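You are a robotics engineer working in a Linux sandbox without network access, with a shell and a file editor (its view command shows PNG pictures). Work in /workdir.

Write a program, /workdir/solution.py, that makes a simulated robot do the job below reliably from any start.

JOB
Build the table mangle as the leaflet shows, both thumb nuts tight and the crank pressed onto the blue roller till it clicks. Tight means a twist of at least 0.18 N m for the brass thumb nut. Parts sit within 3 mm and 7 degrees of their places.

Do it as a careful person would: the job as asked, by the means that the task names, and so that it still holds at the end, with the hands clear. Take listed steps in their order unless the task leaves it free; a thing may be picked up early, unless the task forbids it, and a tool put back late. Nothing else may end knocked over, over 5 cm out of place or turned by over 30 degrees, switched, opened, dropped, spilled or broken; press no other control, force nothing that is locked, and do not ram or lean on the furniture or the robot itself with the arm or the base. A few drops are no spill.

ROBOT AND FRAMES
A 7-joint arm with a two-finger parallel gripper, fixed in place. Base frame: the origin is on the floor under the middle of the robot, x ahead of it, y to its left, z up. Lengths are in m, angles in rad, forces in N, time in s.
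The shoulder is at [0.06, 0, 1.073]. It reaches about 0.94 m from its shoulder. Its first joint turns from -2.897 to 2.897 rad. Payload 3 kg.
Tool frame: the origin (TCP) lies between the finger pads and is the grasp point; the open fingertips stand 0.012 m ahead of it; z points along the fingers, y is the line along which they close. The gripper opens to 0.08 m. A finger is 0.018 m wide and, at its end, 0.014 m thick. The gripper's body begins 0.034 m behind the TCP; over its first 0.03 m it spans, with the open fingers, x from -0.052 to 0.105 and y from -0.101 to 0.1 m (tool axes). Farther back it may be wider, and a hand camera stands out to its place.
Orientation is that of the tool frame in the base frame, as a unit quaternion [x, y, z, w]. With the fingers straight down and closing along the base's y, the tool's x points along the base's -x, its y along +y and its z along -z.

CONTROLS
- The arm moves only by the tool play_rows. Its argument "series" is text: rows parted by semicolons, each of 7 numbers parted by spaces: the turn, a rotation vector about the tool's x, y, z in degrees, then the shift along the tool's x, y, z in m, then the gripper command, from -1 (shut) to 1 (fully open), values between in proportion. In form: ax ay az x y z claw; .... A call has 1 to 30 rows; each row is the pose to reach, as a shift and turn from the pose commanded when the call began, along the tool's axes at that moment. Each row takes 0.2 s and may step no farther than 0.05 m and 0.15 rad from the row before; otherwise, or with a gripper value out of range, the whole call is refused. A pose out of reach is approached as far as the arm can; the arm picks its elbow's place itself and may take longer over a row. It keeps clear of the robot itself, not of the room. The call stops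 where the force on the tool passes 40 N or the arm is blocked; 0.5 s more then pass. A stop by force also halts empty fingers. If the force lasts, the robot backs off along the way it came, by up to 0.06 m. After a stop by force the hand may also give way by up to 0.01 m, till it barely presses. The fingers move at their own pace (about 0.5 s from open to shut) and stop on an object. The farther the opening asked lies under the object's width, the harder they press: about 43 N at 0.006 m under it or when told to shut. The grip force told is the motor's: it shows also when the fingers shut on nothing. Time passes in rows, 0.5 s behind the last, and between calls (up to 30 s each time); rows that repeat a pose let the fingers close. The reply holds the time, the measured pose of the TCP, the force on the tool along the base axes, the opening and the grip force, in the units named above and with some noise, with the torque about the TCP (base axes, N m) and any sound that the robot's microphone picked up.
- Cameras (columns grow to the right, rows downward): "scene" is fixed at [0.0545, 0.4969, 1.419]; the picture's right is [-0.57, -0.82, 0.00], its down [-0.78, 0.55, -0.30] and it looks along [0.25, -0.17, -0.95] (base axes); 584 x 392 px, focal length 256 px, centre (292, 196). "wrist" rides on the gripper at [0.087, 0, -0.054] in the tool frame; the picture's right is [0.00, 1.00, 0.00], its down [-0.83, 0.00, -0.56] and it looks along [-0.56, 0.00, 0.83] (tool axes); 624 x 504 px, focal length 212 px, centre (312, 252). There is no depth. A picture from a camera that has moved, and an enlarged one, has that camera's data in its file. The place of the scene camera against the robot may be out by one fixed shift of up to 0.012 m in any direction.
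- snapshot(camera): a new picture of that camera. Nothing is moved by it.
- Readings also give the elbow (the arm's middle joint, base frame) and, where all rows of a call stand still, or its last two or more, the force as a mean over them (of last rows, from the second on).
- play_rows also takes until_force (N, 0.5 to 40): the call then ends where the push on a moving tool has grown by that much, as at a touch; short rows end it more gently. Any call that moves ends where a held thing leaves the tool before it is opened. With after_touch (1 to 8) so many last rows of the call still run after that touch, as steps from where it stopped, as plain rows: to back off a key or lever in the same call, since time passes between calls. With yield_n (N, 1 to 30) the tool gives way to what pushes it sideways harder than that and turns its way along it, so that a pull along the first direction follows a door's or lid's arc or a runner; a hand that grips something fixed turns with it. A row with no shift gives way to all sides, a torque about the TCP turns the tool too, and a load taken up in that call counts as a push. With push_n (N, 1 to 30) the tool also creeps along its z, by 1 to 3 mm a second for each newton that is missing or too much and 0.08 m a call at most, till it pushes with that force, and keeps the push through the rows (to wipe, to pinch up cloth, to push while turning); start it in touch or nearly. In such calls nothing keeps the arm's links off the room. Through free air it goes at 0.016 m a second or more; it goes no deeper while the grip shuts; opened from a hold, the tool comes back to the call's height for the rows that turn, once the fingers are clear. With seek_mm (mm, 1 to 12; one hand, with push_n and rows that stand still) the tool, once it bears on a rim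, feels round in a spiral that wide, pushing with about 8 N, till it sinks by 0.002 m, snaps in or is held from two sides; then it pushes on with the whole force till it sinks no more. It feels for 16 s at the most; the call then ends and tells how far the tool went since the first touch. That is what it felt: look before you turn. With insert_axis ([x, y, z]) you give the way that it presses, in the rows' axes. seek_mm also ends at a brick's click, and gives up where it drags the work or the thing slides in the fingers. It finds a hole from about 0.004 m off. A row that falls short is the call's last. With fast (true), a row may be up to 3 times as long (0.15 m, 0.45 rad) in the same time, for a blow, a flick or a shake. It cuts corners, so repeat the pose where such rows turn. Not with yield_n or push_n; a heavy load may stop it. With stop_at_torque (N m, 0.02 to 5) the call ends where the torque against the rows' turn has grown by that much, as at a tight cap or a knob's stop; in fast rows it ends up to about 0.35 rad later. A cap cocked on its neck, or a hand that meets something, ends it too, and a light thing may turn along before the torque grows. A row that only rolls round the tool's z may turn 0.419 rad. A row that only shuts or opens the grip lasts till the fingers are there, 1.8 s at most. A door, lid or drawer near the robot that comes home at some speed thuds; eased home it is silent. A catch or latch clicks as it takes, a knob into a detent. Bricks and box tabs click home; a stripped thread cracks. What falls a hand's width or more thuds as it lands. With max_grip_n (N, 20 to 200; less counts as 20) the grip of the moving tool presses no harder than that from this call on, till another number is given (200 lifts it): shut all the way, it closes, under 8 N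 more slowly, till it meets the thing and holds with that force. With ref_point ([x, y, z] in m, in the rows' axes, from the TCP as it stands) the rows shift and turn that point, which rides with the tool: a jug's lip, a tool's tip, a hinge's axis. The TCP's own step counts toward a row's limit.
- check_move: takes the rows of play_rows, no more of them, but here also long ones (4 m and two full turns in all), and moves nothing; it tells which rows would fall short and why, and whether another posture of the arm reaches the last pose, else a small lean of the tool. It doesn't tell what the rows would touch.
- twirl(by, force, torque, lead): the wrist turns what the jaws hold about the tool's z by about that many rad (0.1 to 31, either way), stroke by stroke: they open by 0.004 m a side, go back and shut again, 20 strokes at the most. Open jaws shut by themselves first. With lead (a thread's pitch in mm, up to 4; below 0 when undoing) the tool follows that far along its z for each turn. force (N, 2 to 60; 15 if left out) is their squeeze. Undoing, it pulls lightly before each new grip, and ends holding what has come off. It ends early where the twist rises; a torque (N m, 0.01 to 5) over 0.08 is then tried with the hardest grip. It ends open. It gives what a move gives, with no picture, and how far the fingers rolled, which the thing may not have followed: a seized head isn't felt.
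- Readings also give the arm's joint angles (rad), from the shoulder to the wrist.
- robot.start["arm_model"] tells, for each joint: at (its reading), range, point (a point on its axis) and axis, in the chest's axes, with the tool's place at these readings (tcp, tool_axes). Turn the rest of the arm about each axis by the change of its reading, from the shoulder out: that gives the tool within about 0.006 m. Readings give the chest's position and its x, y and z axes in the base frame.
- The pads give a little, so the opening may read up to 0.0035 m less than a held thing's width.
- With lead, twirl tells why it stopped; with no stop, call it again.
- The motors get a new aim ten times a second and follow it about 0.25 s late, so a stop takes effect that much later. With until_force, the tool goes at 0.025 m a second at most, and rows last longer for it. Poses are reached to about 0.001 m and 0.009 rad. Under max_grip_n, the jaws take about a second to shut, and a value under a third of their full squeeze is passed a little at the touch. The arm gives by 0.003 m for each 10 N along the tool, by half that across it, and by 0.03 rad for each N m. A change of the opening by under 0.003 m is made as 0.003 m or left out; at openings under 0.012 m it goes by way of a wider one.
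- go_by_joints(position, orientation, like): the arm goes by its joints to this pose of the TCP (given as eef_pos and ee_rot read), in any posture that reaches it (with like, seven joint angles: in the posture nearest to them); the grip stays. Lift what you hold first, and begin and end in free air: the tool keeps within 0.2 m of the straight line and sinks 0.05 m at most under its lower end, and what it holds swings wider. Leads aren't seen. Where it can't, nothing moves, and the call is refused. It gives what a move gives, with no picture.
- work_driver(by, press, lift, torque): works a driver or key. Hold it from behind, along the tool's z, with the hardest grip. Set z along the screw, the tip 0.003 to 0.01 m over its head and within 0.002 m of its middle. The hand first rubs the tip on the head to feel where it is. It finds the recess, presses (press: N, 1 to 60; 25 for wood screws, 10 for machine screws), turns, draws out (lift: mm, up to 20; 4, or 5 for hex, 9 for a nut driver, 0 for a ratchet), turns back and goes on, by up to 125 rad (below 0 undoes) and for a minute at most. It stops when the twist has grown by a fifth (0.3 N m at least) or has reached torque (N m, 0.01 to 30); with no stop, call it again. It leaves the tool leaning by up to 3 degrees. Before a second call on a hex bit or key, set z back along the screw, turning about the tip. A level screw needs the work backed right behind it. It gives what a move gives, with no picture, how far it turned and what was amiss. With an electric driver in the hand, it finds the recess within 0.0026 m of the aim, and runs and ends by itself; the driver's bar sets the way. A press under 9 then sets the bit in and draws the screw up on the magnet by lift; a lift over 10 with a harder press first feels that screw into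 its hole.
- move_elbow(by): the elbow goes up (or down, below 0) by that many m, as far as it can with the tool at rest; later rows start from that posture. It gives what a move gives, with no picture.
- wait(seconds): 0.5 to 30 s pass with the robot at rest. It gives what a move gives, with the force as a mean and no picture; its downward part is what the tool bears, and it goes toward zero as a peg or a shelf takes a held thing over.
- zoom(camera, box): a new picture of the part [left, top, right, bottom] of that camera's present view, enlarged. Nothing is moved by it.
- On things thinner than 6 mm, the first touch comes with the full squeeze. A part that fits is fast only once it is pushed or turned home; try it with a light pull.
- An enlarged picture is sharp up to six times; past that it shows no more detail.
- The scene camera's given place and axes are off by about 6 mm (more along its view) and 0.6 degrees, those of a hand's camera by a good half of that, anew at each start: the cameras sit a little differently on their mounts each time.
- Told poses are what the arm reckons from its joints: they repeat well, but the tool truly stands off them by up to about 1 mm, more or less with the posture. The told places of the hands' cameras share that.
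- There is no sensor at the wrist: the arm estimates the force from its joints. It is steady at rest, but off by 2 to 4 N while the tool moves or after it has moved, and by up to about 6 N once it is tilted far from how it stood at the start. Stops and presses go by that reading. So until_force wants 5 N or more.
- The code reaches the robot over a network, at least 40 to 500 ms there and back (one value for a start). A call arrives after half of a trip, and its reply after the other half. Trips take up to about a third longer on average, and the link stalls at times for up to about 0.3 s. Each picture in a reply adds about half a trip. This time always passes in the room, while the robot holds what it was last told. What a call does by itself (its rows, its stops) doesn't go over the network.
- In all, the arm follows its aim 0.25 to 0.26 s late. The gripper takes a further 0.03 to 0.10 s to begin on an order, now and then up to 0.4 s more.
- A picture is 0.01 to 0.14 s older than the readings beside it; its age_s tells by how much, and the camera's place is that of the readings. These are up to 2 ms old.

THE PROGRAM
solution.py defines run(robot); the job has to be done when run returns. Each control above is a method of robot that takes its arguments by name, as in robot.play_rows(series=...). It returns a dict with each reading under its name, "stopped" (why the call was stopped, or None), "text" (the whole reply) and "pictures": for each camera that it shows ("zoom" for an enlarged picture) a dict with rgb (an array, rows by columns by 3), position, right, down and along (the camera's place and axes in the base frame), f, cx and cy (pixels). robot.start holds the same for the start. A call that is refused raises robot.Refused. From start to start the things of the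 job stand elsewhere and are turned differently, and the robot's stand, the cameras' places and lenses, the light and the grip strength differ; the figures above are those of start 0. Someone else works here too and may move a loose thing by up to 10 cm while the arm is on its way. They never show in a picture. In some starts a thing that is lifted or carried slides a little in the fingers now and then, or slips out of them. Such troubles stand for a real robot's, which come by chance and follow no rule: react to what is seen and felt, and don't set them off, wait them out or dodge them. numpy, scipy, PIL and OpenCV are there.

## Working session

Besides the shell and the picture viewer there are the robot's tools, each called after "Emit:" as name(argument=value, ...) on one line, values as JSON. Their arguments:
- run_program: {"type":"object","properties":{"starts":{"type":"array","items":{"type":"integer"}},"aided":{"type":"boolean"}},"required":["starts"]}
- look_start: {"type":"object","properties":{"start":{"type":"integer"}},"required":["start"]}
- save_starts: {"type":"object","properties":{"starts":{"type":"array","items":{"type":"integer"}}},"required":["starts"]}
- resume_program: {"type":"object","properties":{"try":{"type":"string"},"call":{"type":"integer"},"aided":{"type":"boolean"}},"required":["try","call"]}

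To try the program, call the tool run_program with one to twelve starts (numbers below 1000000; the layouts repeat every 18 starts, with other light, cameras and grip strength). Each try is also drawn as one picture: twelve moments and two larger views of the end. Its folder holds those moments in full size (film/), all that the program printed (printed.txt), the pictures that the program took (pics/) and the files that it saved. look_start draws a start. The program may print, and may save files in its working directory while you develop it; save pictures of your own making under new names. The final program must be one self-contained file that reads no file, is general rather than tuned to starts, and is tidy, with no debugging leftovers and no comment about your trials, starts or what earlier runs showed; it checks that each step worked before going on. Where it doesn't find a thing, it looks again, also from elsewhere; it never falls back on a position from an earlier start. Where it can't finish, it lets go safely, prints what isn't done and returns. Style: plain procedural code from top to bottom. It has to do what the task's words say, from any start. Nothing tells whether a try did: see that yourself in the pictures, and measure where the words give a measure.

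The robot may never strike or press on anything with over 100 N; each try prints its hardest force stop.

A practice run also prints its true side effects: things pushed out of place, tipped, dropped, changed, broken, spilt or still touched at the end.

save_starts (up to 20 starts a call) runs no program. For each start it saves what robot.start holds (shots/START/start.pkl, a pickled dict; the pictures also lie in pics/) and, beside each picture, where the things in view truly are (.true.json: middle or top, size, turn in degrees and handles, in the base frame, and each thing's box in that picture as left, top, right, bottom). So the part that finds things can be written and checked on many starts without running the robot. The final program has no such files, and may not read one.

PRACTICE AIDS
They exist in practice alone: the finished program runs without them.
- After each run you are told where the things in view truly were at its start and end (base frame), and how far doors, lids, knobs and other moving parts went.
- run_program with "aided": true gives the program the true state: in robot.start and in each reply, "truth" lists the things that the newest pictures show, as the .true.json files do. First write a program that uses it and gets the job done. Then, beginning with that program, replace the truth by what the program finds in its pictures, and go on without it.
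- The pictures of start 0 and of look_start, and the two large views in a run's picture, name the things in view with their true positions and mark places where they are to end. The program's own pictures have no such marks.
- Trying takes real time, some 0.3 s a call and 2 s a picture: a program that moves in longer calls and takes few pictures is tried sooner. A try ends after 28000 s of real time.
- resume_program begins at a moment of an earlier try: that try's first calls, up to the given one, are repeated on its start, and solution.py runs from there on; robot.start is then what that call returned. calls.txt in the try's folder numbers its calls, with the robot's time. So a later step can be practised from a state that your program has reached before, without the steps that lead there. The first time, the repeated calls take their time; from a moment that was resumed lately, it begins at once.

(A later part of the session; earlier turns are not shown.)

View /workdir/dev/t.png

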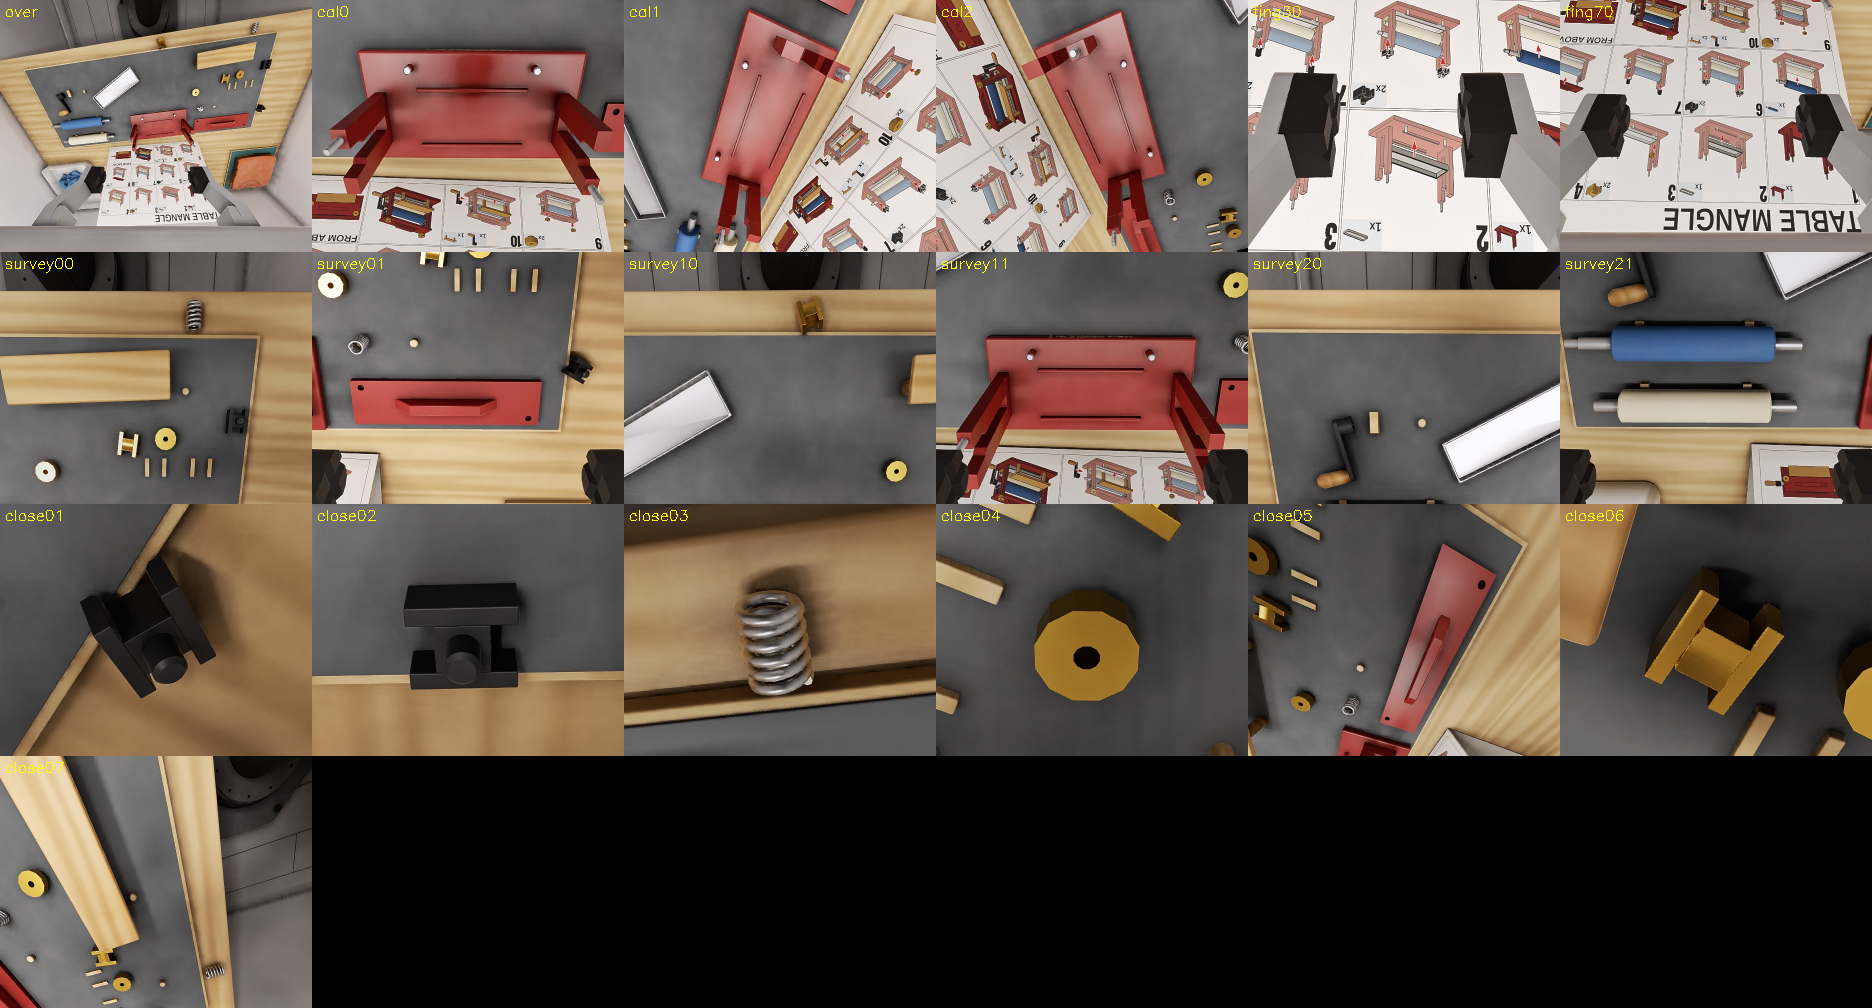

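```bash
cd /workdir && ls -la src dev runs && cat src/00_head.py src/10_geom.py src/15_parts.py
```

```text
dev:
total 11488
drwxr-xr-x 2 agent agent    4096 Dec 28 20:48 .
drwxr-xr-x 8 agent agent    4096 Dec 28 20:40 ..
-rw-r--r-- 1 agent agent     256 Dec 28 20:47 M7.npy
-rw-r--r-- 1 agent agent     270 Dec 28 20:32 a1.py
-rw-r--r-- 1 agent agent     479 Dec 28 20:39 a2.py
-rw-r--r-- 1 agent agent    1478 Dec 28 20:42 k1.py
-rw-r--r-- 1 agent agent     938 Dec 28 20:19 lay.py
-rw-r--r-- 1 agent agent    2410 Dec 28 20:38 lib0.py
-rw-r--r-- 1 agent agent     867 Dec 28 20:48 m_fing.py
-rw-r--r-- 1 agent agent    1311 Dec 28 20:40 m_frame.py
-rw-r--r-- 1 agent agent    4204 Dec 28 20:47 m_parts.py
-rw-r--r-- 1 agent agent 3478939 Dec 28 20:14 m_scene0.png
-rw-r--r-- 1 agent agent 3565363 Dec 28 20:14 m_scene1.png
-rw-r--r-- 1 agent agent    6444 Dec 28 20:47 meas.py
-rw-r--r-- 1 agent agent    1099 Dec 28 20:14 mont.py
-rw-r--r-- 1 agent agent    1449 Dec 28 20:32 rect.py
-rw-r--r-- 1 agent agent 1980381 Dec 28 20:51 t.png
-rw-r--r-- 1 agent agent 2658278 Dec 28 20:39 t2.png
-rw-r--r-- 1 agent agent    3287 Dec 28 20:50 t_collect.py
-rw-r--r-- 1 agent agent     662 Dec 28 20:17 tile.py

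runs:
total 52
drwxr-xr-x 11 agent agent  4096 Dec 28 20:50 .
drwxr-xr-x  8 agent agent  4096 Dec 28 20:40 ..
drwxr-xr-x  3 agent agent  4096 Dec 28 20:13 002_start1
drwxr-xr-x  4 agent agent  4096 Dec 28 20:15 003_start7
drwxr-xr-x  4 agent agent  4096 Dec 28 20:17 004_start7
drwxr-xr-x  4 agent agent  4096 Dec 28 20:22 005_start7
drwxr-xr-x  4 agent agent 12288 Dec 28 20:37 006_start7
drwxr-xr-x  4 agent agent  4096 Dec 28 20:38 007_start7
drwxr-xr-x  4 agent agent  4096 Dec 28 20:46 008_start7
drwxr-xr-x  4 agent agent  4096 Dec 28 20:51 009_start18
drwxr-xr-x  4 agent agent  4096 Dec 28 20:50 009_start29

src:
total 44
drwxr-xr-x 2 agent agent 4096 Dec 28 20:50 .
drwxr-xr-x 8 agent agent 4096 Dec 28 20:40 ..
-rw-r--r-- 1 agent agent  339 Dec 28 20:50 00_head.py
-rw-r--r-- 1 agent agent 6026 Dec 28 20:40 10_geom.py
-rw-r--r-- 1 agent agent 4886 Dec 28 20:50 15_parts.py
-rw-r--r-- 1 agent agent 2517 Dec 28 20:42 20_kin.py
-rw-r--r-- 1 agent agent 3443 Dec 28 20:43 30_move.py
-rw-r--r-- 1 agent agent 6316 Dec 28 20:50 40_see.py
"""Builds the table mangle step by step, as its leaflet shows."""

from functools import cache
from types import SimpleNamespace

import cv2
import numpy as np
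from scipy.spatial import ConvexHull
from scipy.spatial.transform import Rotation

state = SimpleNamespace()


class Trouble(Exception):
    """A step did not go as it should."""

# ---------------------------------------------------------------- poses

X, Y, Z = np.eye(3)
MM = 0.001


def unit(v):
    return v / (np.linalg.norm(v, axis=-1, keepdims=True) + 1e-12)


def pose(p=(0, 0, 0), R=np.eye(3)):
    T = np.eye(4)
    T[:3, :3], T[:3, 3] = R, p
    return T


def shift(x=0, y=0, z=0):
    """A translation given in millimetres."""
    return pose(np.array([x, y, z]) * MM)


def turn(axis, degrees):
    return pose(R=Rotation.from_rotvec(unit(np.asarray(axis, float)) * np.radians(degrees)).as_matrix())


def inv(T):
    return pose(-T[:3, :3].T @ T[:3, 3], T[:3, :3].T)


def apply(T, points):
    return np.asarray(points) @ T[:3, :3].T + T[:3, 3]


def rotvec(R):
    return Rotation.from_matrix(R[:3, :3]).as_rotvec()


def nudge(T, d):
    """T shifted by d[:3] and turned about its own origin by d[3:], both along the base axes."""
    return pose(T[:3, 3] + d[:3], Rotation.from_rotvec(d[3:]).as_matrix() @ T[:3, :3])


def gap(A, B):
    """The nudge that takes B to A."""
    return np.r_[A[:3, 3] - B[:3, 3], rotvec(A[:3, :3] @ B[:3, :3].T)]


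def distance(A, B):
    """How far two poses lie apart, in millimetres and degrees."""
    d = gap(A, B)
    return np.linalg.norm(d[:3]) / MM, np.degrees(np.linalg.norm(d[3:]))


def raised(T, mm):
    return shift(z=mm) @ T


def tilt_of(v):
    """Degrees between a direction and straight up."""
    return np.degrees(np.arccos(np.clip(unit(v)[2], -1, 1)))


# ---------------------------------------------------------------- shapes: unions of convex solids, given in millimetres

def box(xs, ys, zs):
    return np.array([(x, y, z) for x in xs for y in ys for z in zs], float)


def prism(axis, span, outline):
    """An outline in the two other coordinates, drawn out along an axis."""
    return np.array([np.insert(np.array(p, float), axis, s) for s in span for p in outline])


def lathe(axis, centre, profile, sides=36, phase=0.0):
    """A profile of (place along the axis, radius) turned about an axis through centre."""
    a = phase + np.arange(sides) * 2 * np.pi / sides
    ring = np.c_[np.cos(a), np.sin(a)]
    return np.vstack([np.insert(centre + r * ring, axis, s, axis=1) for s, r in profile])


def both(solid, mirror):
    return [solid, solid * mirror]


def hull_of(points):
    """The planes of a convex solid, and its edges with the normals on their two sides."""
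    hull = ConvexHull(points)
    eq = hull.equations
    planes = eq[np.unique(np.round(eq / [1, 1, 1, MM], 3) + 0.0, axis=0, return_index=True)[1]]
    edges = []
    for i, corners in enumerate(hull.simplices):
        for k, j in enumerate(hull.neighbors[i]):
            if j > i and eq[i, :3] @ eq[j, :3] < 0.9999:
                edges.append((*points[np.delete(corners, k)], eq[i, :3], eq[j, :3]))
    return planes, edges


def depth_in(shape, points):
    """Per point, how deep it lies in the shape; below zero it lies outside."""
    planes = shape["planes"]
    return -np.maximum.reduceat(points @ planes[:, :3].T + planes[:, 3], shape["first"], axis=1).min(1)


def make_shape(solids, step, holes=()):
    """Solids and hole rims (centre, normal, radius) as planes, and as points sampled along the edges."""
    solids = [s * MM for s in solids]
    hulls = [hull_of(s) for s in solids]
    shape = {"solids": solids, "corners": np.vstack(solids), "planes": np.vstack([h[0] for h in hulls]),
             "first": np.cumsum([0] + [len(h[0]) for h in hulls[:-1]])}
    rows, owed = [], 0.5
    for a, b, n1, n2 in [e for h in hulls for e in h[1]]:
        owed += np.linalg.norm(b - a) / (step * MM)
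        count = int(owed)
        owed -= count
        rows += [np.r_[a + (b - a) * (k + 0.5) / count, unit(b - a), n1, n2] for k in range(count)]
    p, along, n1, n2 = np.array(rows).reshape(-1, 4, 3).transpose(1, 0, 2)
    cos = (n1 * n2).sum(1, keepdims=True)
    out1, out2 = unit(n1 - cos * n2), unit(n2 - cos * n1)
    beyond1, beyond2, outside = (depth_in(shape, p + 0.3 * MM * d) > 0
                                 for d in (out1 - 0.1 * n2, out2 - 0.1 * n1, unit(n1 + n2)))
    real = (~beyond1 & ~beyond2 & ~outside) | (outside & (beyond1 ^ beyond2))
    rows = np.array(rows)[real]
    sharp = (cos[:, 0] < 0.85)[real]
    for centre, normal, radius in holes:
        u = unit(np.cross(normal, [0.3, 0.5, 0.8]))
        a = np.linspace(0, 2 * np.pi, max(12, int(2 * np.pi * radius / step)), endpoint=False)[:, None]
        spoke = np.cos(a) * u + np.sin(a) * np.cross(normal, u)
        face = np.tile(normal, (len(a), 2))
        rows = np.vstack([rows, np.hstack([(centre + radius * spoke) * MM, np.cross(normal, spoke), face])])
        sharp = np.r_[sharp, np.ones(len(a), bool)]
    shape.update(p=rows[:, :3], along=rows[:, 3:6], n1=rows[:, 6:9], n2=rows[:, 9:], sharp=sharp)
    return shape


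def hidden_by(shape, points, eye, grow=-0.05 * MM):
    """Per point, whether the shape stands between it and the eye (all in the shape's frame)."""
    planes = shape["planes"]
    start = points @ planes[:, :3].T + (planes[:, 3] - grow)
    rate = (planes[:, :3] @ eye + planes[:, 3] - grow) - start
    t = -start / np.where(np.abs(rate) < 1e-12, 1e-12, rate)
    enter = np.maximum.reduceat(np.where(rate < 0, t, 0), shape["first"], axis=1)
    leave = np.minimum.reduceat(np.where(rate >= 0, t, 1), shape["first"], axis=1)
    return (np.maximum(enter, 0) < np.minimum(leave, 1)).any(1)


def seen_edges(shape, T, eye, screens=()):
    """Which edge points show from the eye; screens are other (shape, pose) that may stand in the way."""
    local = apply(inv(T), eye)
    ray = local - shape["p"]
    front1, front2 = (ray * shape["n1"]).sum(1) > 0, (ray * shape["n2"]).sum(1) > 0
    index = np.flatnonzero(np.where(shape["sharp"], front1 | front2, front1 ^ front2))
    index = index[~hidden_by(shape, shape["p"][index], local)]
    for other, place in screens:
        back = inv(place)
        index = index[~hidden_by(other, apply(back @ T, shape["p"][index]), apply(back, eye), 0.3 * MM)]
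    return index

# ---------------------------------------------------------------- the mangle's parts and the hand, in millimetres
# The frame's x runs along the rollers toward the crank, its y away from the feed shelf, its z up from the work board.

FLIP_X, FLIP_Y, HALF_TURN = np.array([-1, 1, 1]), np.array([1, -1, 1]), np.array([-1, -1, 1])
UPRIGHT_X = 100
STUD_Y = 20
STUD_TOP = 158
POST_TOP = 134


def frame_shape():
    base = np.vstack([box((-118, 118), (-68, 50), (0, 10.5)), box((-116.5, 116.5), (-66.5, 48.5), (12,))])
    post = prism(0, (94.1, 105.9), [(7.45, 30), (27.9, 30), (27.9, 110), (12.1, 110), (7.45, 104.5)])
    half = [box((94.1, 105.9), (-27.9, 27.9), (12, 30)), *both(post, FLIP_Y),
            *both(box((94.1, 105.9), (12.1, 27.9), (110, POST_TOP)), FLIP_Y),
            lathe(2, (UPRIGHT_X, -STUD_Y), [(POST_TOP, 2.95), (STUD_TOP - 1, 2.95), (STUD_TOP, 2)], 20),
            box((-60, 60), (29.3, 33), (12, 16.2))]
    pins = both(lathe(2, (65, -52), [(12, 3.95), (28.5, 3.95), (29.5, 3)], 20), FLIP_X)
    return make_shape([base] + half + [s * HALF_TURN for s in half] + pins, 3)


def bearing_solids():
    flange = prism(1, (-13.9, 13.9), [(6.9, 14), (11.5, 14), (11.5, 0), (8.3, 0), (6.9, 1.5)])
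    return both(flange, FLIP_X) + [box((-6.9, 6.9), (-6.95, 6.95), (0, 14))]


def roller_solids(right_end):
    return [lathe(0, (0, 0), [(-85.4, 17), (-83.4, 19), (83.4, 19), (85.4, 17)]),
            lathe(0, (0, 0), [(-116, 6.2), (-115.3, 6.9), (right_end - 0.7, 6.9), (right_end, 6.2)], 24)]


def hand_solids(opening):
    y = opening / 2
    tip = [(s * (4.1 + 4.7 * np.cos(a)), 7.3 + 4.7 * np.sin(a)) for s in (1, -1) for a in np.radians(range(0, 91, 18))]
    outline = [(-8.8, -5.7), (8.8, -5.7)] + tip
    knee = prism(0, (-10.5, 10.5), [(y + 8, -5.7), (y + 15, -5.7), (y + 26, -22), (y + 26, -34), (y + 11, -34)])
    pads = both(prism(1, (y, y + 9.4), outline), FLIP_Y)
    return pads, both(prism(1, (y, y + 14.3), outline), FLIP_Y) + both(knee, FLIP_Y)


FRAME = frame_shape()
BOARD_SPAN = np.array([(-410, 470), (-282.5, 57.5)])
BOARD_HEIGHT = 9
BOARD = make_shape([box(*BOARD_SPAN, (-BOARD_HEIGHT, 0))], 8)
TABLE = make_shape([box((-900, 900), (-330, 600), (-60, -BOARD_HEIGHT))], 20)
LEAFLET = make_shape([prism(0, (-260, 260), [(70, -9), (340, -9), (340, 270), (230, 270)])], 20)
PALM = make_shape([
    np.vstack([box((-19.5, 19.5), (-96, 96), (-34,)), box((-21, 21), (-103, 103), (-42, -110)),
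               box((-32, 32), (-15, 15), (-95, -110))]),
    box((-52, -31), (-17, 17), (-85, -48)),
    prism(1, (-14, 14), [(100, -50), (117, -72), (95, -88), (77, -66)]),
    prism(1, (-5, 5), [(85, -70), (90, -82), (30, -108), (25, -96)]),
    lathe(2, (0, 0), [(-108, 46), (-260, 46)], 10),
    box((-66, 0), (-95, 0), (-145, -110)), box((-10, 10), (40, 110), (-132, -90))], 5)
CAMERA = pose([0.0864, 0, -0.0537], Rotation.from_matrix(
    [[0, -0.8268, -0.5624], [1, 0, 0], [0, -0.5624, 0.8268]]).as_matrix())

SHAPES = {
    "gutter": make_shape([box((-91.6, 91.6), (-27.7, 27.7), (0, 2.2)),
                          *both(box((-91.6, 91.6), (25.7, 27.7), (2.2, 15.8)), FLIP_Y),
                          *both(box((89.6, 91.6), (-25.7, 25.7), (2.2, 15.8)), FLIP_X)], 3),
    "brass bearing": make_shape(bearing_solids() + both(prism(0, (-6.7, 6.7), [(2, 14), (6.9, 14), (6.9, 15.8)]),
                                                        FLIP_Y), 1.2),
    "plain roller": make_shape(roller_solids(116), 2.5),
    "blue roller": make_shape(roller_solids(124.4) + [lathe(0, (0, 0), [(124.4, 5.4), (138.4, 5.4), (139.4, 4.4)], 24)],
                              2.5),
    "black bearing": make_shape(bearing_solids() + [lathe(2, (0, 0), [(14, 4.5), (22.8, 4.5), (24, 3.3)], 24)], 1.2),
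    "spring": make_shape([lathe(2, (0, 0), [(0, 8), (1.2, 8.8), (22.8, 8.8), (24, 8)], 24)], 1.2,
                         [((0, 0, 24), Z, 6.2), ((0, 0, 0), -Z, 6.2)]),
    "top bar": make_shape([box((-112, 112), (-29, 29), (0, 7.8)),
                           prism(1, (-6.7, 6.7), [(-56.8, 7.8), (56.8, 7.8), (40, 25.9), (-40, 25.9)])], 2.5,
                          [((s * UPRIGHT_X, -s * STUD_Y, z), n, 3.7) for s in (1, -1) for z, n in ((7.8, Z), (0, -Z))]),
    "thumb nut": make_shape([lathe(2, (0, 0), [(5, 13), (16, 13)], 12), lathe(2, (0, 0), [(0, 8), (5, 8)], 24)], 1.2,
                            [((0, 0, 16), Z, 3.25), ((0, 0, 0), -Z, 3.25)]),
    "feed shelf": make_shape([box((-84.9, 84.9), (-21.9, 21.9), (49.8, 55.9)),
                              *both(lathe(2, (65, 0), [(0, 8), (49.8, 8)], 24), FLIP_X)], 2.5),
    "crank": make_shape([lathe(0, (0, 0), [(0, 11), (16, 11)], 24),
                         prism(0, (16, 21.8), [(-10.5, -10.6), (-10.5, 10.6), (67, -7.9), (67, 7.9)]),
                         lathe(0, (58, 0), [(21.8, 6), (32, 9.1), (58, 9.5), (64, 6)], 24)], 1.5,
                        [((0, 0, 0), -X, 5.7)]),
}
```

```bash
cd /workdir && cat src/20_kin.py src/30_move.py src/40_see.py dev/t_collect.py
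```

```text
# ---------------------------------------------------------------- the arm's kinematics

def arm_chain(q):
    """Tool poses, joint axes and points on them in the base frame, for rows of joint angles."""
    q = np.atleast_2d(q)
    arm = state.arm
    R, p = np.tile(np.eye(3), (len(q), 1, 1)), np.tile(arm["chest"], (len(q), 1))
    axes, points = [], []
    for j in range(7):
        axes.append(R @ arm["axis"][j])
        points.append(R @ arm["point"][j] + p)
        K = np.cross(np.eye(3), unit(arm["axis"][j]))
        a = (q[:, j] - arm["at"][j])[:, None, None]
        R = R @ (np.eye(3) + np.sin(a) * K + (1 - np.cos(a)) * (K @ K))
        p = points[-1] - R @ arm["point"][j]
    T = np.tile(np.eye(4), (len(q), 1, 1))
    T[:, :3, :3], T[:, :3, 3] = R @ arm["tool_axes"].T, R @ arm["tcp"] + p
    return T, np.stack(axes, 1), np.stack(points, 1)


def solve_joints(goals, seeds):
    """Joint angles near the seeds for tool poses, with the third joint kept; also how far (rad) they stay
    from the joints' limits, which is below zero for a pose out of reach."""
    goals = np.reshape(goals, (-1, 4, 4))
    q = np.array(np.broadcast_to(seeds, (len(goals), 7)), float)
    low, high = state.arm["range"].T
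    free = [0, 1, 3, 4, 5, 6]
    for _ in range(25):
        T, axes, points = arm_chain(q)
        spin = Rotation.from_matrix(goals[:, :3, :3] @ T[:, :3, :3].transpose(0, 2, 1)).as_rotvec()
        miss = np.c_[goals[:, :3, 3] - T[:, :3, 3], 0.3 * spin]
        J = np.concatenate([np.cross(axes, T[:, None, :3, 3] - points), 0.3 * axes], 2)[:, free]
        step = np.linalg.solve(J @ J.transpose(0, 2, 1) + 2e-4 * np.eye(6), J @ miss[..., None])[..., 0]
        q[:, free] += step * np.minimum(1, 0.5 / (np.abs(step).max(1, keepdims=True) + 1e-9))
        q[:, 3] = np.maximum(q[:, 3], 0.5)
    q[:, 6] = (q[:, 6] - (low[6] + high[6]) / 2 + np.pi) % (2 * np.pi) + (low[6] + high[6]) / 2 - np.pi
    margin = np.minimum(q - low, high - q).min(1)
    margin = np.minimum(margin, q[:, 3] - 0.55)
    return q, np.where(np.linalg.norm(miss, axis=1) < MM, margin, -1)


def elbow_up(goals):
    """The plain posture, elbow up, for tool poses."""
    goals = np.reshape(goals, (-1, 4, 4))
    wrist = goals[:, :3, 3] - 0.2 * goals[:, :3, 2] - state.shoulder
    seeds = np.tile([0, 0.4, 0, 2.0, 0, 0.75, 0], (len(goals), 1))
    seeds[:, 0] = np.arctan2(wrist[:, 1], wrist[:, 0])
    seeds[:, 6] = seeds[:, 0] - np.arctan2(-goals[:, 0, 1], goals[:, 1, 1])
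    return solve_joints(goals, seeds)

# ---------------------------------------------------------------- moving

FULL_OPENING = 80


def note(reply):
    """Keeps the readings of a reply."""
    state.reply = reply
    state.tool = pose(reply["eef_pos"], Rotation.from_quat(reply["ee_rot"]).as_matrix())
    state.joints = np.array(reply["joint angles"])
    state.width = reply["grip_width"] / MM
    state.force = np.array(reply["ft_force"])
    return reply


def line(A, B, step, degrees=7.5):
    """Poses from A (left out) to B, at most step millimetres and so many degrees apart."""
    mm, angle = distance(A, B)
    count = max(1, int(np.ceil(max(mm / step, angle / degrees))))
    return [nudge(A, gap(B, A) * k / count) for k in range(1, count + 1)]


def series(path):
    claw = np.clip(2 * state.opening / FULL_OPENING - 1, -1, 1)
    rows = [inv(state.aim) @ T for T in path]
    return ";".join(" ".join("%.5f" % v for v in (*np.degrees(rotvec(T)), *T[:3, 3], claw)) for T in rows)


def play(path, **options):
    """Runs the tool through the poses and tells whether it got to the end."""
    for first in range(0, len(path), 30):
        part = path[first:first + 30]
        reply = note(state.robot.play_rows(series=series(part), **options))
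        short = "out of reach" in reply["text"]
        if reply["stopped"] or short or "push_n" in options or "yield_n" in options:
            state.aim = state.tool
        else:
            state.aim = part[-1]
        if reply["stopped"] or short:
            return False
    return True


def move(*goals, step=45):
    """Goes through free air in straight lines."""
    path = []
    for goal in goals:
        path += line(path[-1] if path else state.aim, goal, step)
    follow(path)


def follow(path):
    if not play(path + path[-1:]):
        raise Trouble("a move was cut short: %s" % (state.reply["stopped"] or "out of reach"))
    mm, degrees = distance(state.tool, state.aim)
    if mm > 2 or degrees > 0.8:
        state.aim = state.tool


def set_opening(mm, **options):
    state.opening = mm
    play([state.aim], **options)


def swing(goal, joints):
    """Goes by the joints to a pose, in the given posture."""
    quaternion = Rotation.from_matrix(goal[:3, :3]).as_quat()
    reply = note(state.robot.go_by_joints(position=goal[:3, 3].tolist(), orientation=quaternion.tolist(),
                                          like=joints.tolist()))
    state.aim = state.tool
    if reply["stopped"] or distance(state.tool, goal)[0] > 10:
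        raise Trouble("the arm did not get into its posture")


def at_height(T, z):
    return pose([T[0, 3], T[1, 3], z], T[:3, :3])


def cross(goal):
    """Goes in a straight line to a pose, turning the way that the wrist's range allows."""
    ends, margin = elbow_up([state.aim, goal])
    if margin[1] < 0:
        raise Trouble("a pose is out of reach")
    ends[0, 6] += 2 * np.pi * np.round((state.joints[6] - ends[0, 6]) / (2 * np.pi))
    t = np.linspace(0, 1, 61)[:, None]
    poses = arm_chain(ends[0] + t * (ends[1] - ends[0]))[0]
    poses[:, :3, 3] = state.aim[:3, 3] + t * (goal - state.aim)[:3, 3]
    poses[0], poses[-1] = state.aim, goal
    sizes = np.array([distance(A, B) for A, B in zip(poses, poses[1:])]).max(0)
    stride = max(1, int(min(45 / (sizes[0] + 1e-6), 7.5 / (sizes[1] + 1e-6), 60)))
    path = []
    for T in poses[::-1][::stride][::-1]:
        path += line(path[-1] if path else state.aim, T, 48, 8)
    return path

# ---------------------------------------------------------------- pictures, and fitting shapes to their edges

WRIST_SIZE = np.array([624, 504])


@cache
def hand_shapes(opening):
    pads, fingers = hand_solids(opening)
    return make_shape(pads, 0.8), make_shape(fingers, 2.5)


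def as_view(picture):
    """A picture with its camera's pose; for the hand's camera that is set right by the measured mount."""
    axes = Rotation.from_matrix(np.c_[picture["right"], picture["down"], picture["along"]]).as_matrix()
    told = pose(picture["position"], axes)
    tool = told @ inv(CAMERA)
    return SimpleNamespace(rgb=picture["rgb"], soft=cv2.GaussianBlur(picture["rgb"].astype(np.float32), (0, 0), 0.8),
                           told=told, camera=told @ state.mount, tool=tool, f=picture["f"],
                           centre=np.array([picture["cx"], picture["cy"]]),
                           screens=[(hand_shapes(round(state.width))[1], tool), (PALM, tool)])


def project(view, points):
    Q = apply(inv(view.camera), points)
    return Q[..., :2] / np.maximum(Q[..., 2:], 0.01) * view.f + view.centre


def rays_to_height(view, pixels, z):
    """Where the pixels' rays meet the level z."""
    flat = (np.asarray(pixels) - view.centre) / view.f
    ray = np.concatenate([flat, np.ones_like(flat[..., :1])], -1) @ view.camera[:3, :3].T
    return view.camera[:3, 3] + ray * (z - view.camera[2, 3]) / np.minimum(ray[..., 2:], -0.02)


def sample(image, pixels):
    at = (pixels - 0.5).astype(np.float32)
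    return cv2.remap(image, at[..., 0], at[..., 1], cv2.INTER_LINEAR, borderMode=cv2.BORDER_REPLICATE)


def inside(view, pixels, border=4):
    return ((pixels > border) & (pixels < np.array(view.rgb.shape[1::-1]) - border)).all(-1)


def photo(points, margin=8):
    """A picture of the hand's camera, enlarged so that it just holds the points and a margin in millimetres."""
    Q = apply(inv(state.tool @ CAMERA @ state.mount), np.reshape(points, (-1, 3)))
    scale = state.focal / np.maximum(Q[:, 2:], 0.03)
    pixels = Q[:, :2] * scale + WRIST_SIZE / 2
    low = np.clip((pixels - margin * MM * scale).min(0), 0, WRIST_SIZE)
    high = np.clip((pixels + margin * MM * scale).max(0), 0, WRIST_SIZE)
    half = WRIST_SIZE / 2 * np.clip(((high - low) / WRIST_SIZE).max(), 1 / 6, 0.95)
    middle = np.clip((low + high) / 2, half, WRIST_SIZE - half)
    reply = state.robot.zoom(camera="wrist", box=[int(round(v)) for v in (*(middle - half), *(middle + half))])
    return as_view(reply["pictures"]["zoom"])


def edge_points(shape, T, view, screens):
    """The shape's edge points that show: in the camera's frame, in pixels, and their normals in the picture."""
    index = seen_edges(shape, T, view.camera[:3, 3], screens)
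    to_camera = inv(view.camera) @ T
    Q = apply(to_camera, shape["p"][index])
    flat = Q[:, :2] / np.maximum(Q[:, 2:], 0.01)
    along = shape["along"][index] @ to_camera[:3, :3].T
    normal = unit(along[:, :2] - flat * along[:, 2:])[:, ::-1] * [-1, 1]
    pixels = flat * view.f + view.centre
    keep = inside(view, pixels) & (Q[:, 2] > 0.02)
    return Q[keep], pixels[keep], normal[keep]


def nearest_edges(view, pixels, normal, reach):
    """How many pixels along its normal each point lies from a picture edge, and that edge's contrast."""
    steps = np.arange(-reach - 2, reach + 3)
    across = pixels[:, None] + steps[None, :, None] * normal[:, None]
    sideways = normal[:, None, ::-1] * [-1, 1]
    profile = sum(sample(view.soft, across + k * sideways) for k in (-2, 0, 2)) / 3
    slope = np.linalg.norm(profile[:, 2:] - profile[:, :-2], axis=2) / 2
    before, here, after = slope[:, :-2], slope[:, 1:-1], slope[:, 2:]
    contrast = ((here >= before) & (here > after)) * here / (profile[:, 2:-2].mean(2) + 25)
    best = (np.minimum(contrast, 0.15) * np.exp(-0.5 * (steps[2:-2] / (0.6 * reach)) ** 2)).argmax(1)
    pick = np.arange(len(best)), best
    between = 0.5 * (before - after)[pick] / np.minimum((before - 2 * here + after)[pick], -1e-6)
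    return steps[2:-2][best] + np.clip(between, -0.5, 0.5), contrast[pick]


def trust(mm, degrees, axes=np.eye(3)):
    """The weight of a belief about a pose that holds to so many millimetres and degrees along the axes."""
    spread = np.r_[np.broadcast_to(mm, 3) * MM, np.radians(np.broadcast_to(degrees, 3))]
    both_axes = np.kron(np.eye(2), axes[:3, :3])
    return both_axes @ np.diag(spread ** -2.0) @ both_axes.T


def fit(shape, T, views, belief, reaches=(3, 2, 1.5, 1, 0.7, 0.5), screens=(), anchor=None):
    """Draws a shape onto the edges in the views, searching so many millimetres round it in turn.
    Gives the pose, the share of the shape's edge points that lie on a picture edge, and the pose's weight."""
    anchor = T if anchor is None else anchor
    for reach_mm in reaches:
        H, b, hits = np.zeros((6, 6)), np.zeros(6), [np.zeros(5)]
        for view in views:
            Q, pixels, normal = edge_points(shape, T, view, [*view.screens, *screens])
            if len(Q) < 5:
                continue
            per_mm = view.f * MM / np.median(Q[:, 2])
            reach = max(3, int(reach_mm * per_mm))
            offset, contrast = nearest_edges(view, pixels, normal, reach)
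            rate = np.c_[normal, -(normal * Q[:, :2]).sum(1) / Q[:, 2]] * (view.f / Q[:, 2:]) @ view.camera[:3, :3].T
            J = np.c_[rate, np.cross(apply(view.camera, Q) - T[:3, 3], rate)]
            weight = np.clip((contrast - 0.01) / 0.04, 0, 1) / (1 + (offset / (0.4 * reach)) ** 2) / 4
            H += J.T @ (J * weight[:, None])
            b += J.T @ (weight * offset)
            hits.append(np.clip((contrast - 0.015) / 0.03, 0, 1) * (np.abs(offset) < max(1.3, 0.4 * per_mm)))
        T = nudge(T, np.linalg.solve(H + belief, b + belief @ gap(anchor, T)))
    return T, np.concatenate(hits).mean(), H


# ---------------------------------------------------------------- room for the hand

def clearance(shape, T, other, place):
    """Millimetres between two shapes (a little less near corners); below zero they overlap."""
    to_other = inv(place) @ T
    return -max(depth_in(other, apply(to_other, np.vstack([shape["p"], shape["corners"]]))).max(),
                depth_in(shape, apply(inv(to_other), np.vstack([other["p"], other["corners"]]))).max()) / MM

import json
def begin(robot):
    state.robot=robot; note(robot.start); state.aim=state.tool; state.opening=80; state.mount=np.eye(4); state.focal=robot.start['pictures']['wrist']['f']
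    state.arm={k:np.array(v) for k,v in robot.start['arm_model'].items()}; state.arm['chest']=np.array(robot.start['chest position']); state.shoulder=state.arm['chest']+state.arm['point'][0]
TRUTH={}
def snap(name,points,margin=8,**extra):
    old=state.robot.zoom; got={}
    v=photo(points,margin)
    cv2.imwrite(name+'.png',v.rgb[:,:,::-1])
    d=dict(position=v.told[:3,3].tolist(),right=v.told[:3,0].tolist(),down=v.told[:3,1].tolist(),along=v.told[:3,2].tolist(),f=v.f,cx=v.centre[0],cy=v.centre[1],width=state.width,tool=state.tool.tolist(),q=state.joints.tolist(),**extra)
    json.dump(d,open(name+'.json','w'))
def down(deg): return turn(Z,deg)@turn(X,180)
def goto(T,z=0.95):
    z=max(z,T[2,3]); path=line(state.aim,at_height(state.aim,max(z,state.aim[2,3])),45); a=state.aim; state.aim=path[-1]
    path+=cross(at_height(T,z)); state.aim=a
    follow(path+line(path[-1],T,45))
class Spy:
    def __init__(s,r): s.r=r; s.start=r.start; s.eat(r.start)
    def eat(s,rep):
        for t in rep.get('truth') or []: TRUTH[(t['name'],tuple(np.round(t['centre'],2)))]=t
        return rep
    def __getattr__(s,n): return lambda **k: s.eat(getattr(s.r,n)(**k))
def run(robot):
    robot=Spy(robot); begin(robot)
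    f=[t for t in TRUTH.values() if 'frame' in t['name']][0]
    F=pose([*f['centre'][:2],.729])@turn(Z,f['yaw'])@shift(0,9,0)
    az=np.degrees(np.arctan2(F[1,3],F[0,3]-.06))
    goto(turn(Z,az)@pose([.52,0,1.12])@down(180)@turn(Y,10)); snap('over',apply(F,box((-.5,.5),(-.35,.3),(0,))))
    for i,(x,y,yaw) in enumerate([(0,-10,-90),(-20,-20,-160),(20,-20,-20)]):
        goto(F@shift(x,y,290)@down(yaw)); snap(f'cal{i}',apply(F,FRAME['corners']),6)
        if i==0:
            for w in (70,30):
                set_opening(w); snap(f'fing{w}',apply(state.tool,hand_shapes(w)[0]['corners']),6)
            set_opening(80)
    for i,x in enumerate((-290,0,290)):
        T=F@shift(x,-170,350)@down(-90)@turn(Y,15)@pose(-CAMERA[:3,3])
        if elbow_up(T)[1][0]<.1: T=F@shift(x*.85,-200,350)@down(-90)@pose(-CAMERA[:3,3])
        goto(T)
        for j,ys in enumerate(((-335,-100),(-130,130))): snap(f'survey{i}{j}',apply(F,box((x-165,x+165),ys,(0,))*MM),0)
    k=0
    for t in sorted(TRUTH.values(),key=lambda t:(inv(F)@[*t['centre'],1])[0]):
        if not any(w in t['name'] for w in('bearing','spring','nut','crank','gutter','shelf','top bar','roller')): continue
        P=np.array(t['centre']); a=np.degrees(np.arctan2(P[1],P[0]-.06)); big=max(t['size'])>.1; rad=max(t['size'])/2
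        yaw=a+180+(0,50,-50,85,-85)[k%5]; k+=1
        for h,tl in [(h,tl) for h in((150,190) if big else (85,120,150,190)) for tl in (0,-15,-30)]:
            T=pose(P)@turn(Z,a+90)@turn(X,tl)@turn(Z,-a-90)@shift(z=h)@down(yaw)@shift(x=-10)
            if elbow_up([T,at_height(T,.95)])[1].min()>.1 and min(clearance(s,T,o,F) for s in(PALM,hand_shapes(80)[1]) for o in (FRAME,LEAFLET))>25: break
        else: print('skip',t['name']); continue
        goto(T,.93); snap(f"close{k:02d}",P+box((-rad,rad),(-rad,rad),(0,)),12,truth=t)
    json.dump(list(TRUTH.values()),open('truth.json','w'))
```

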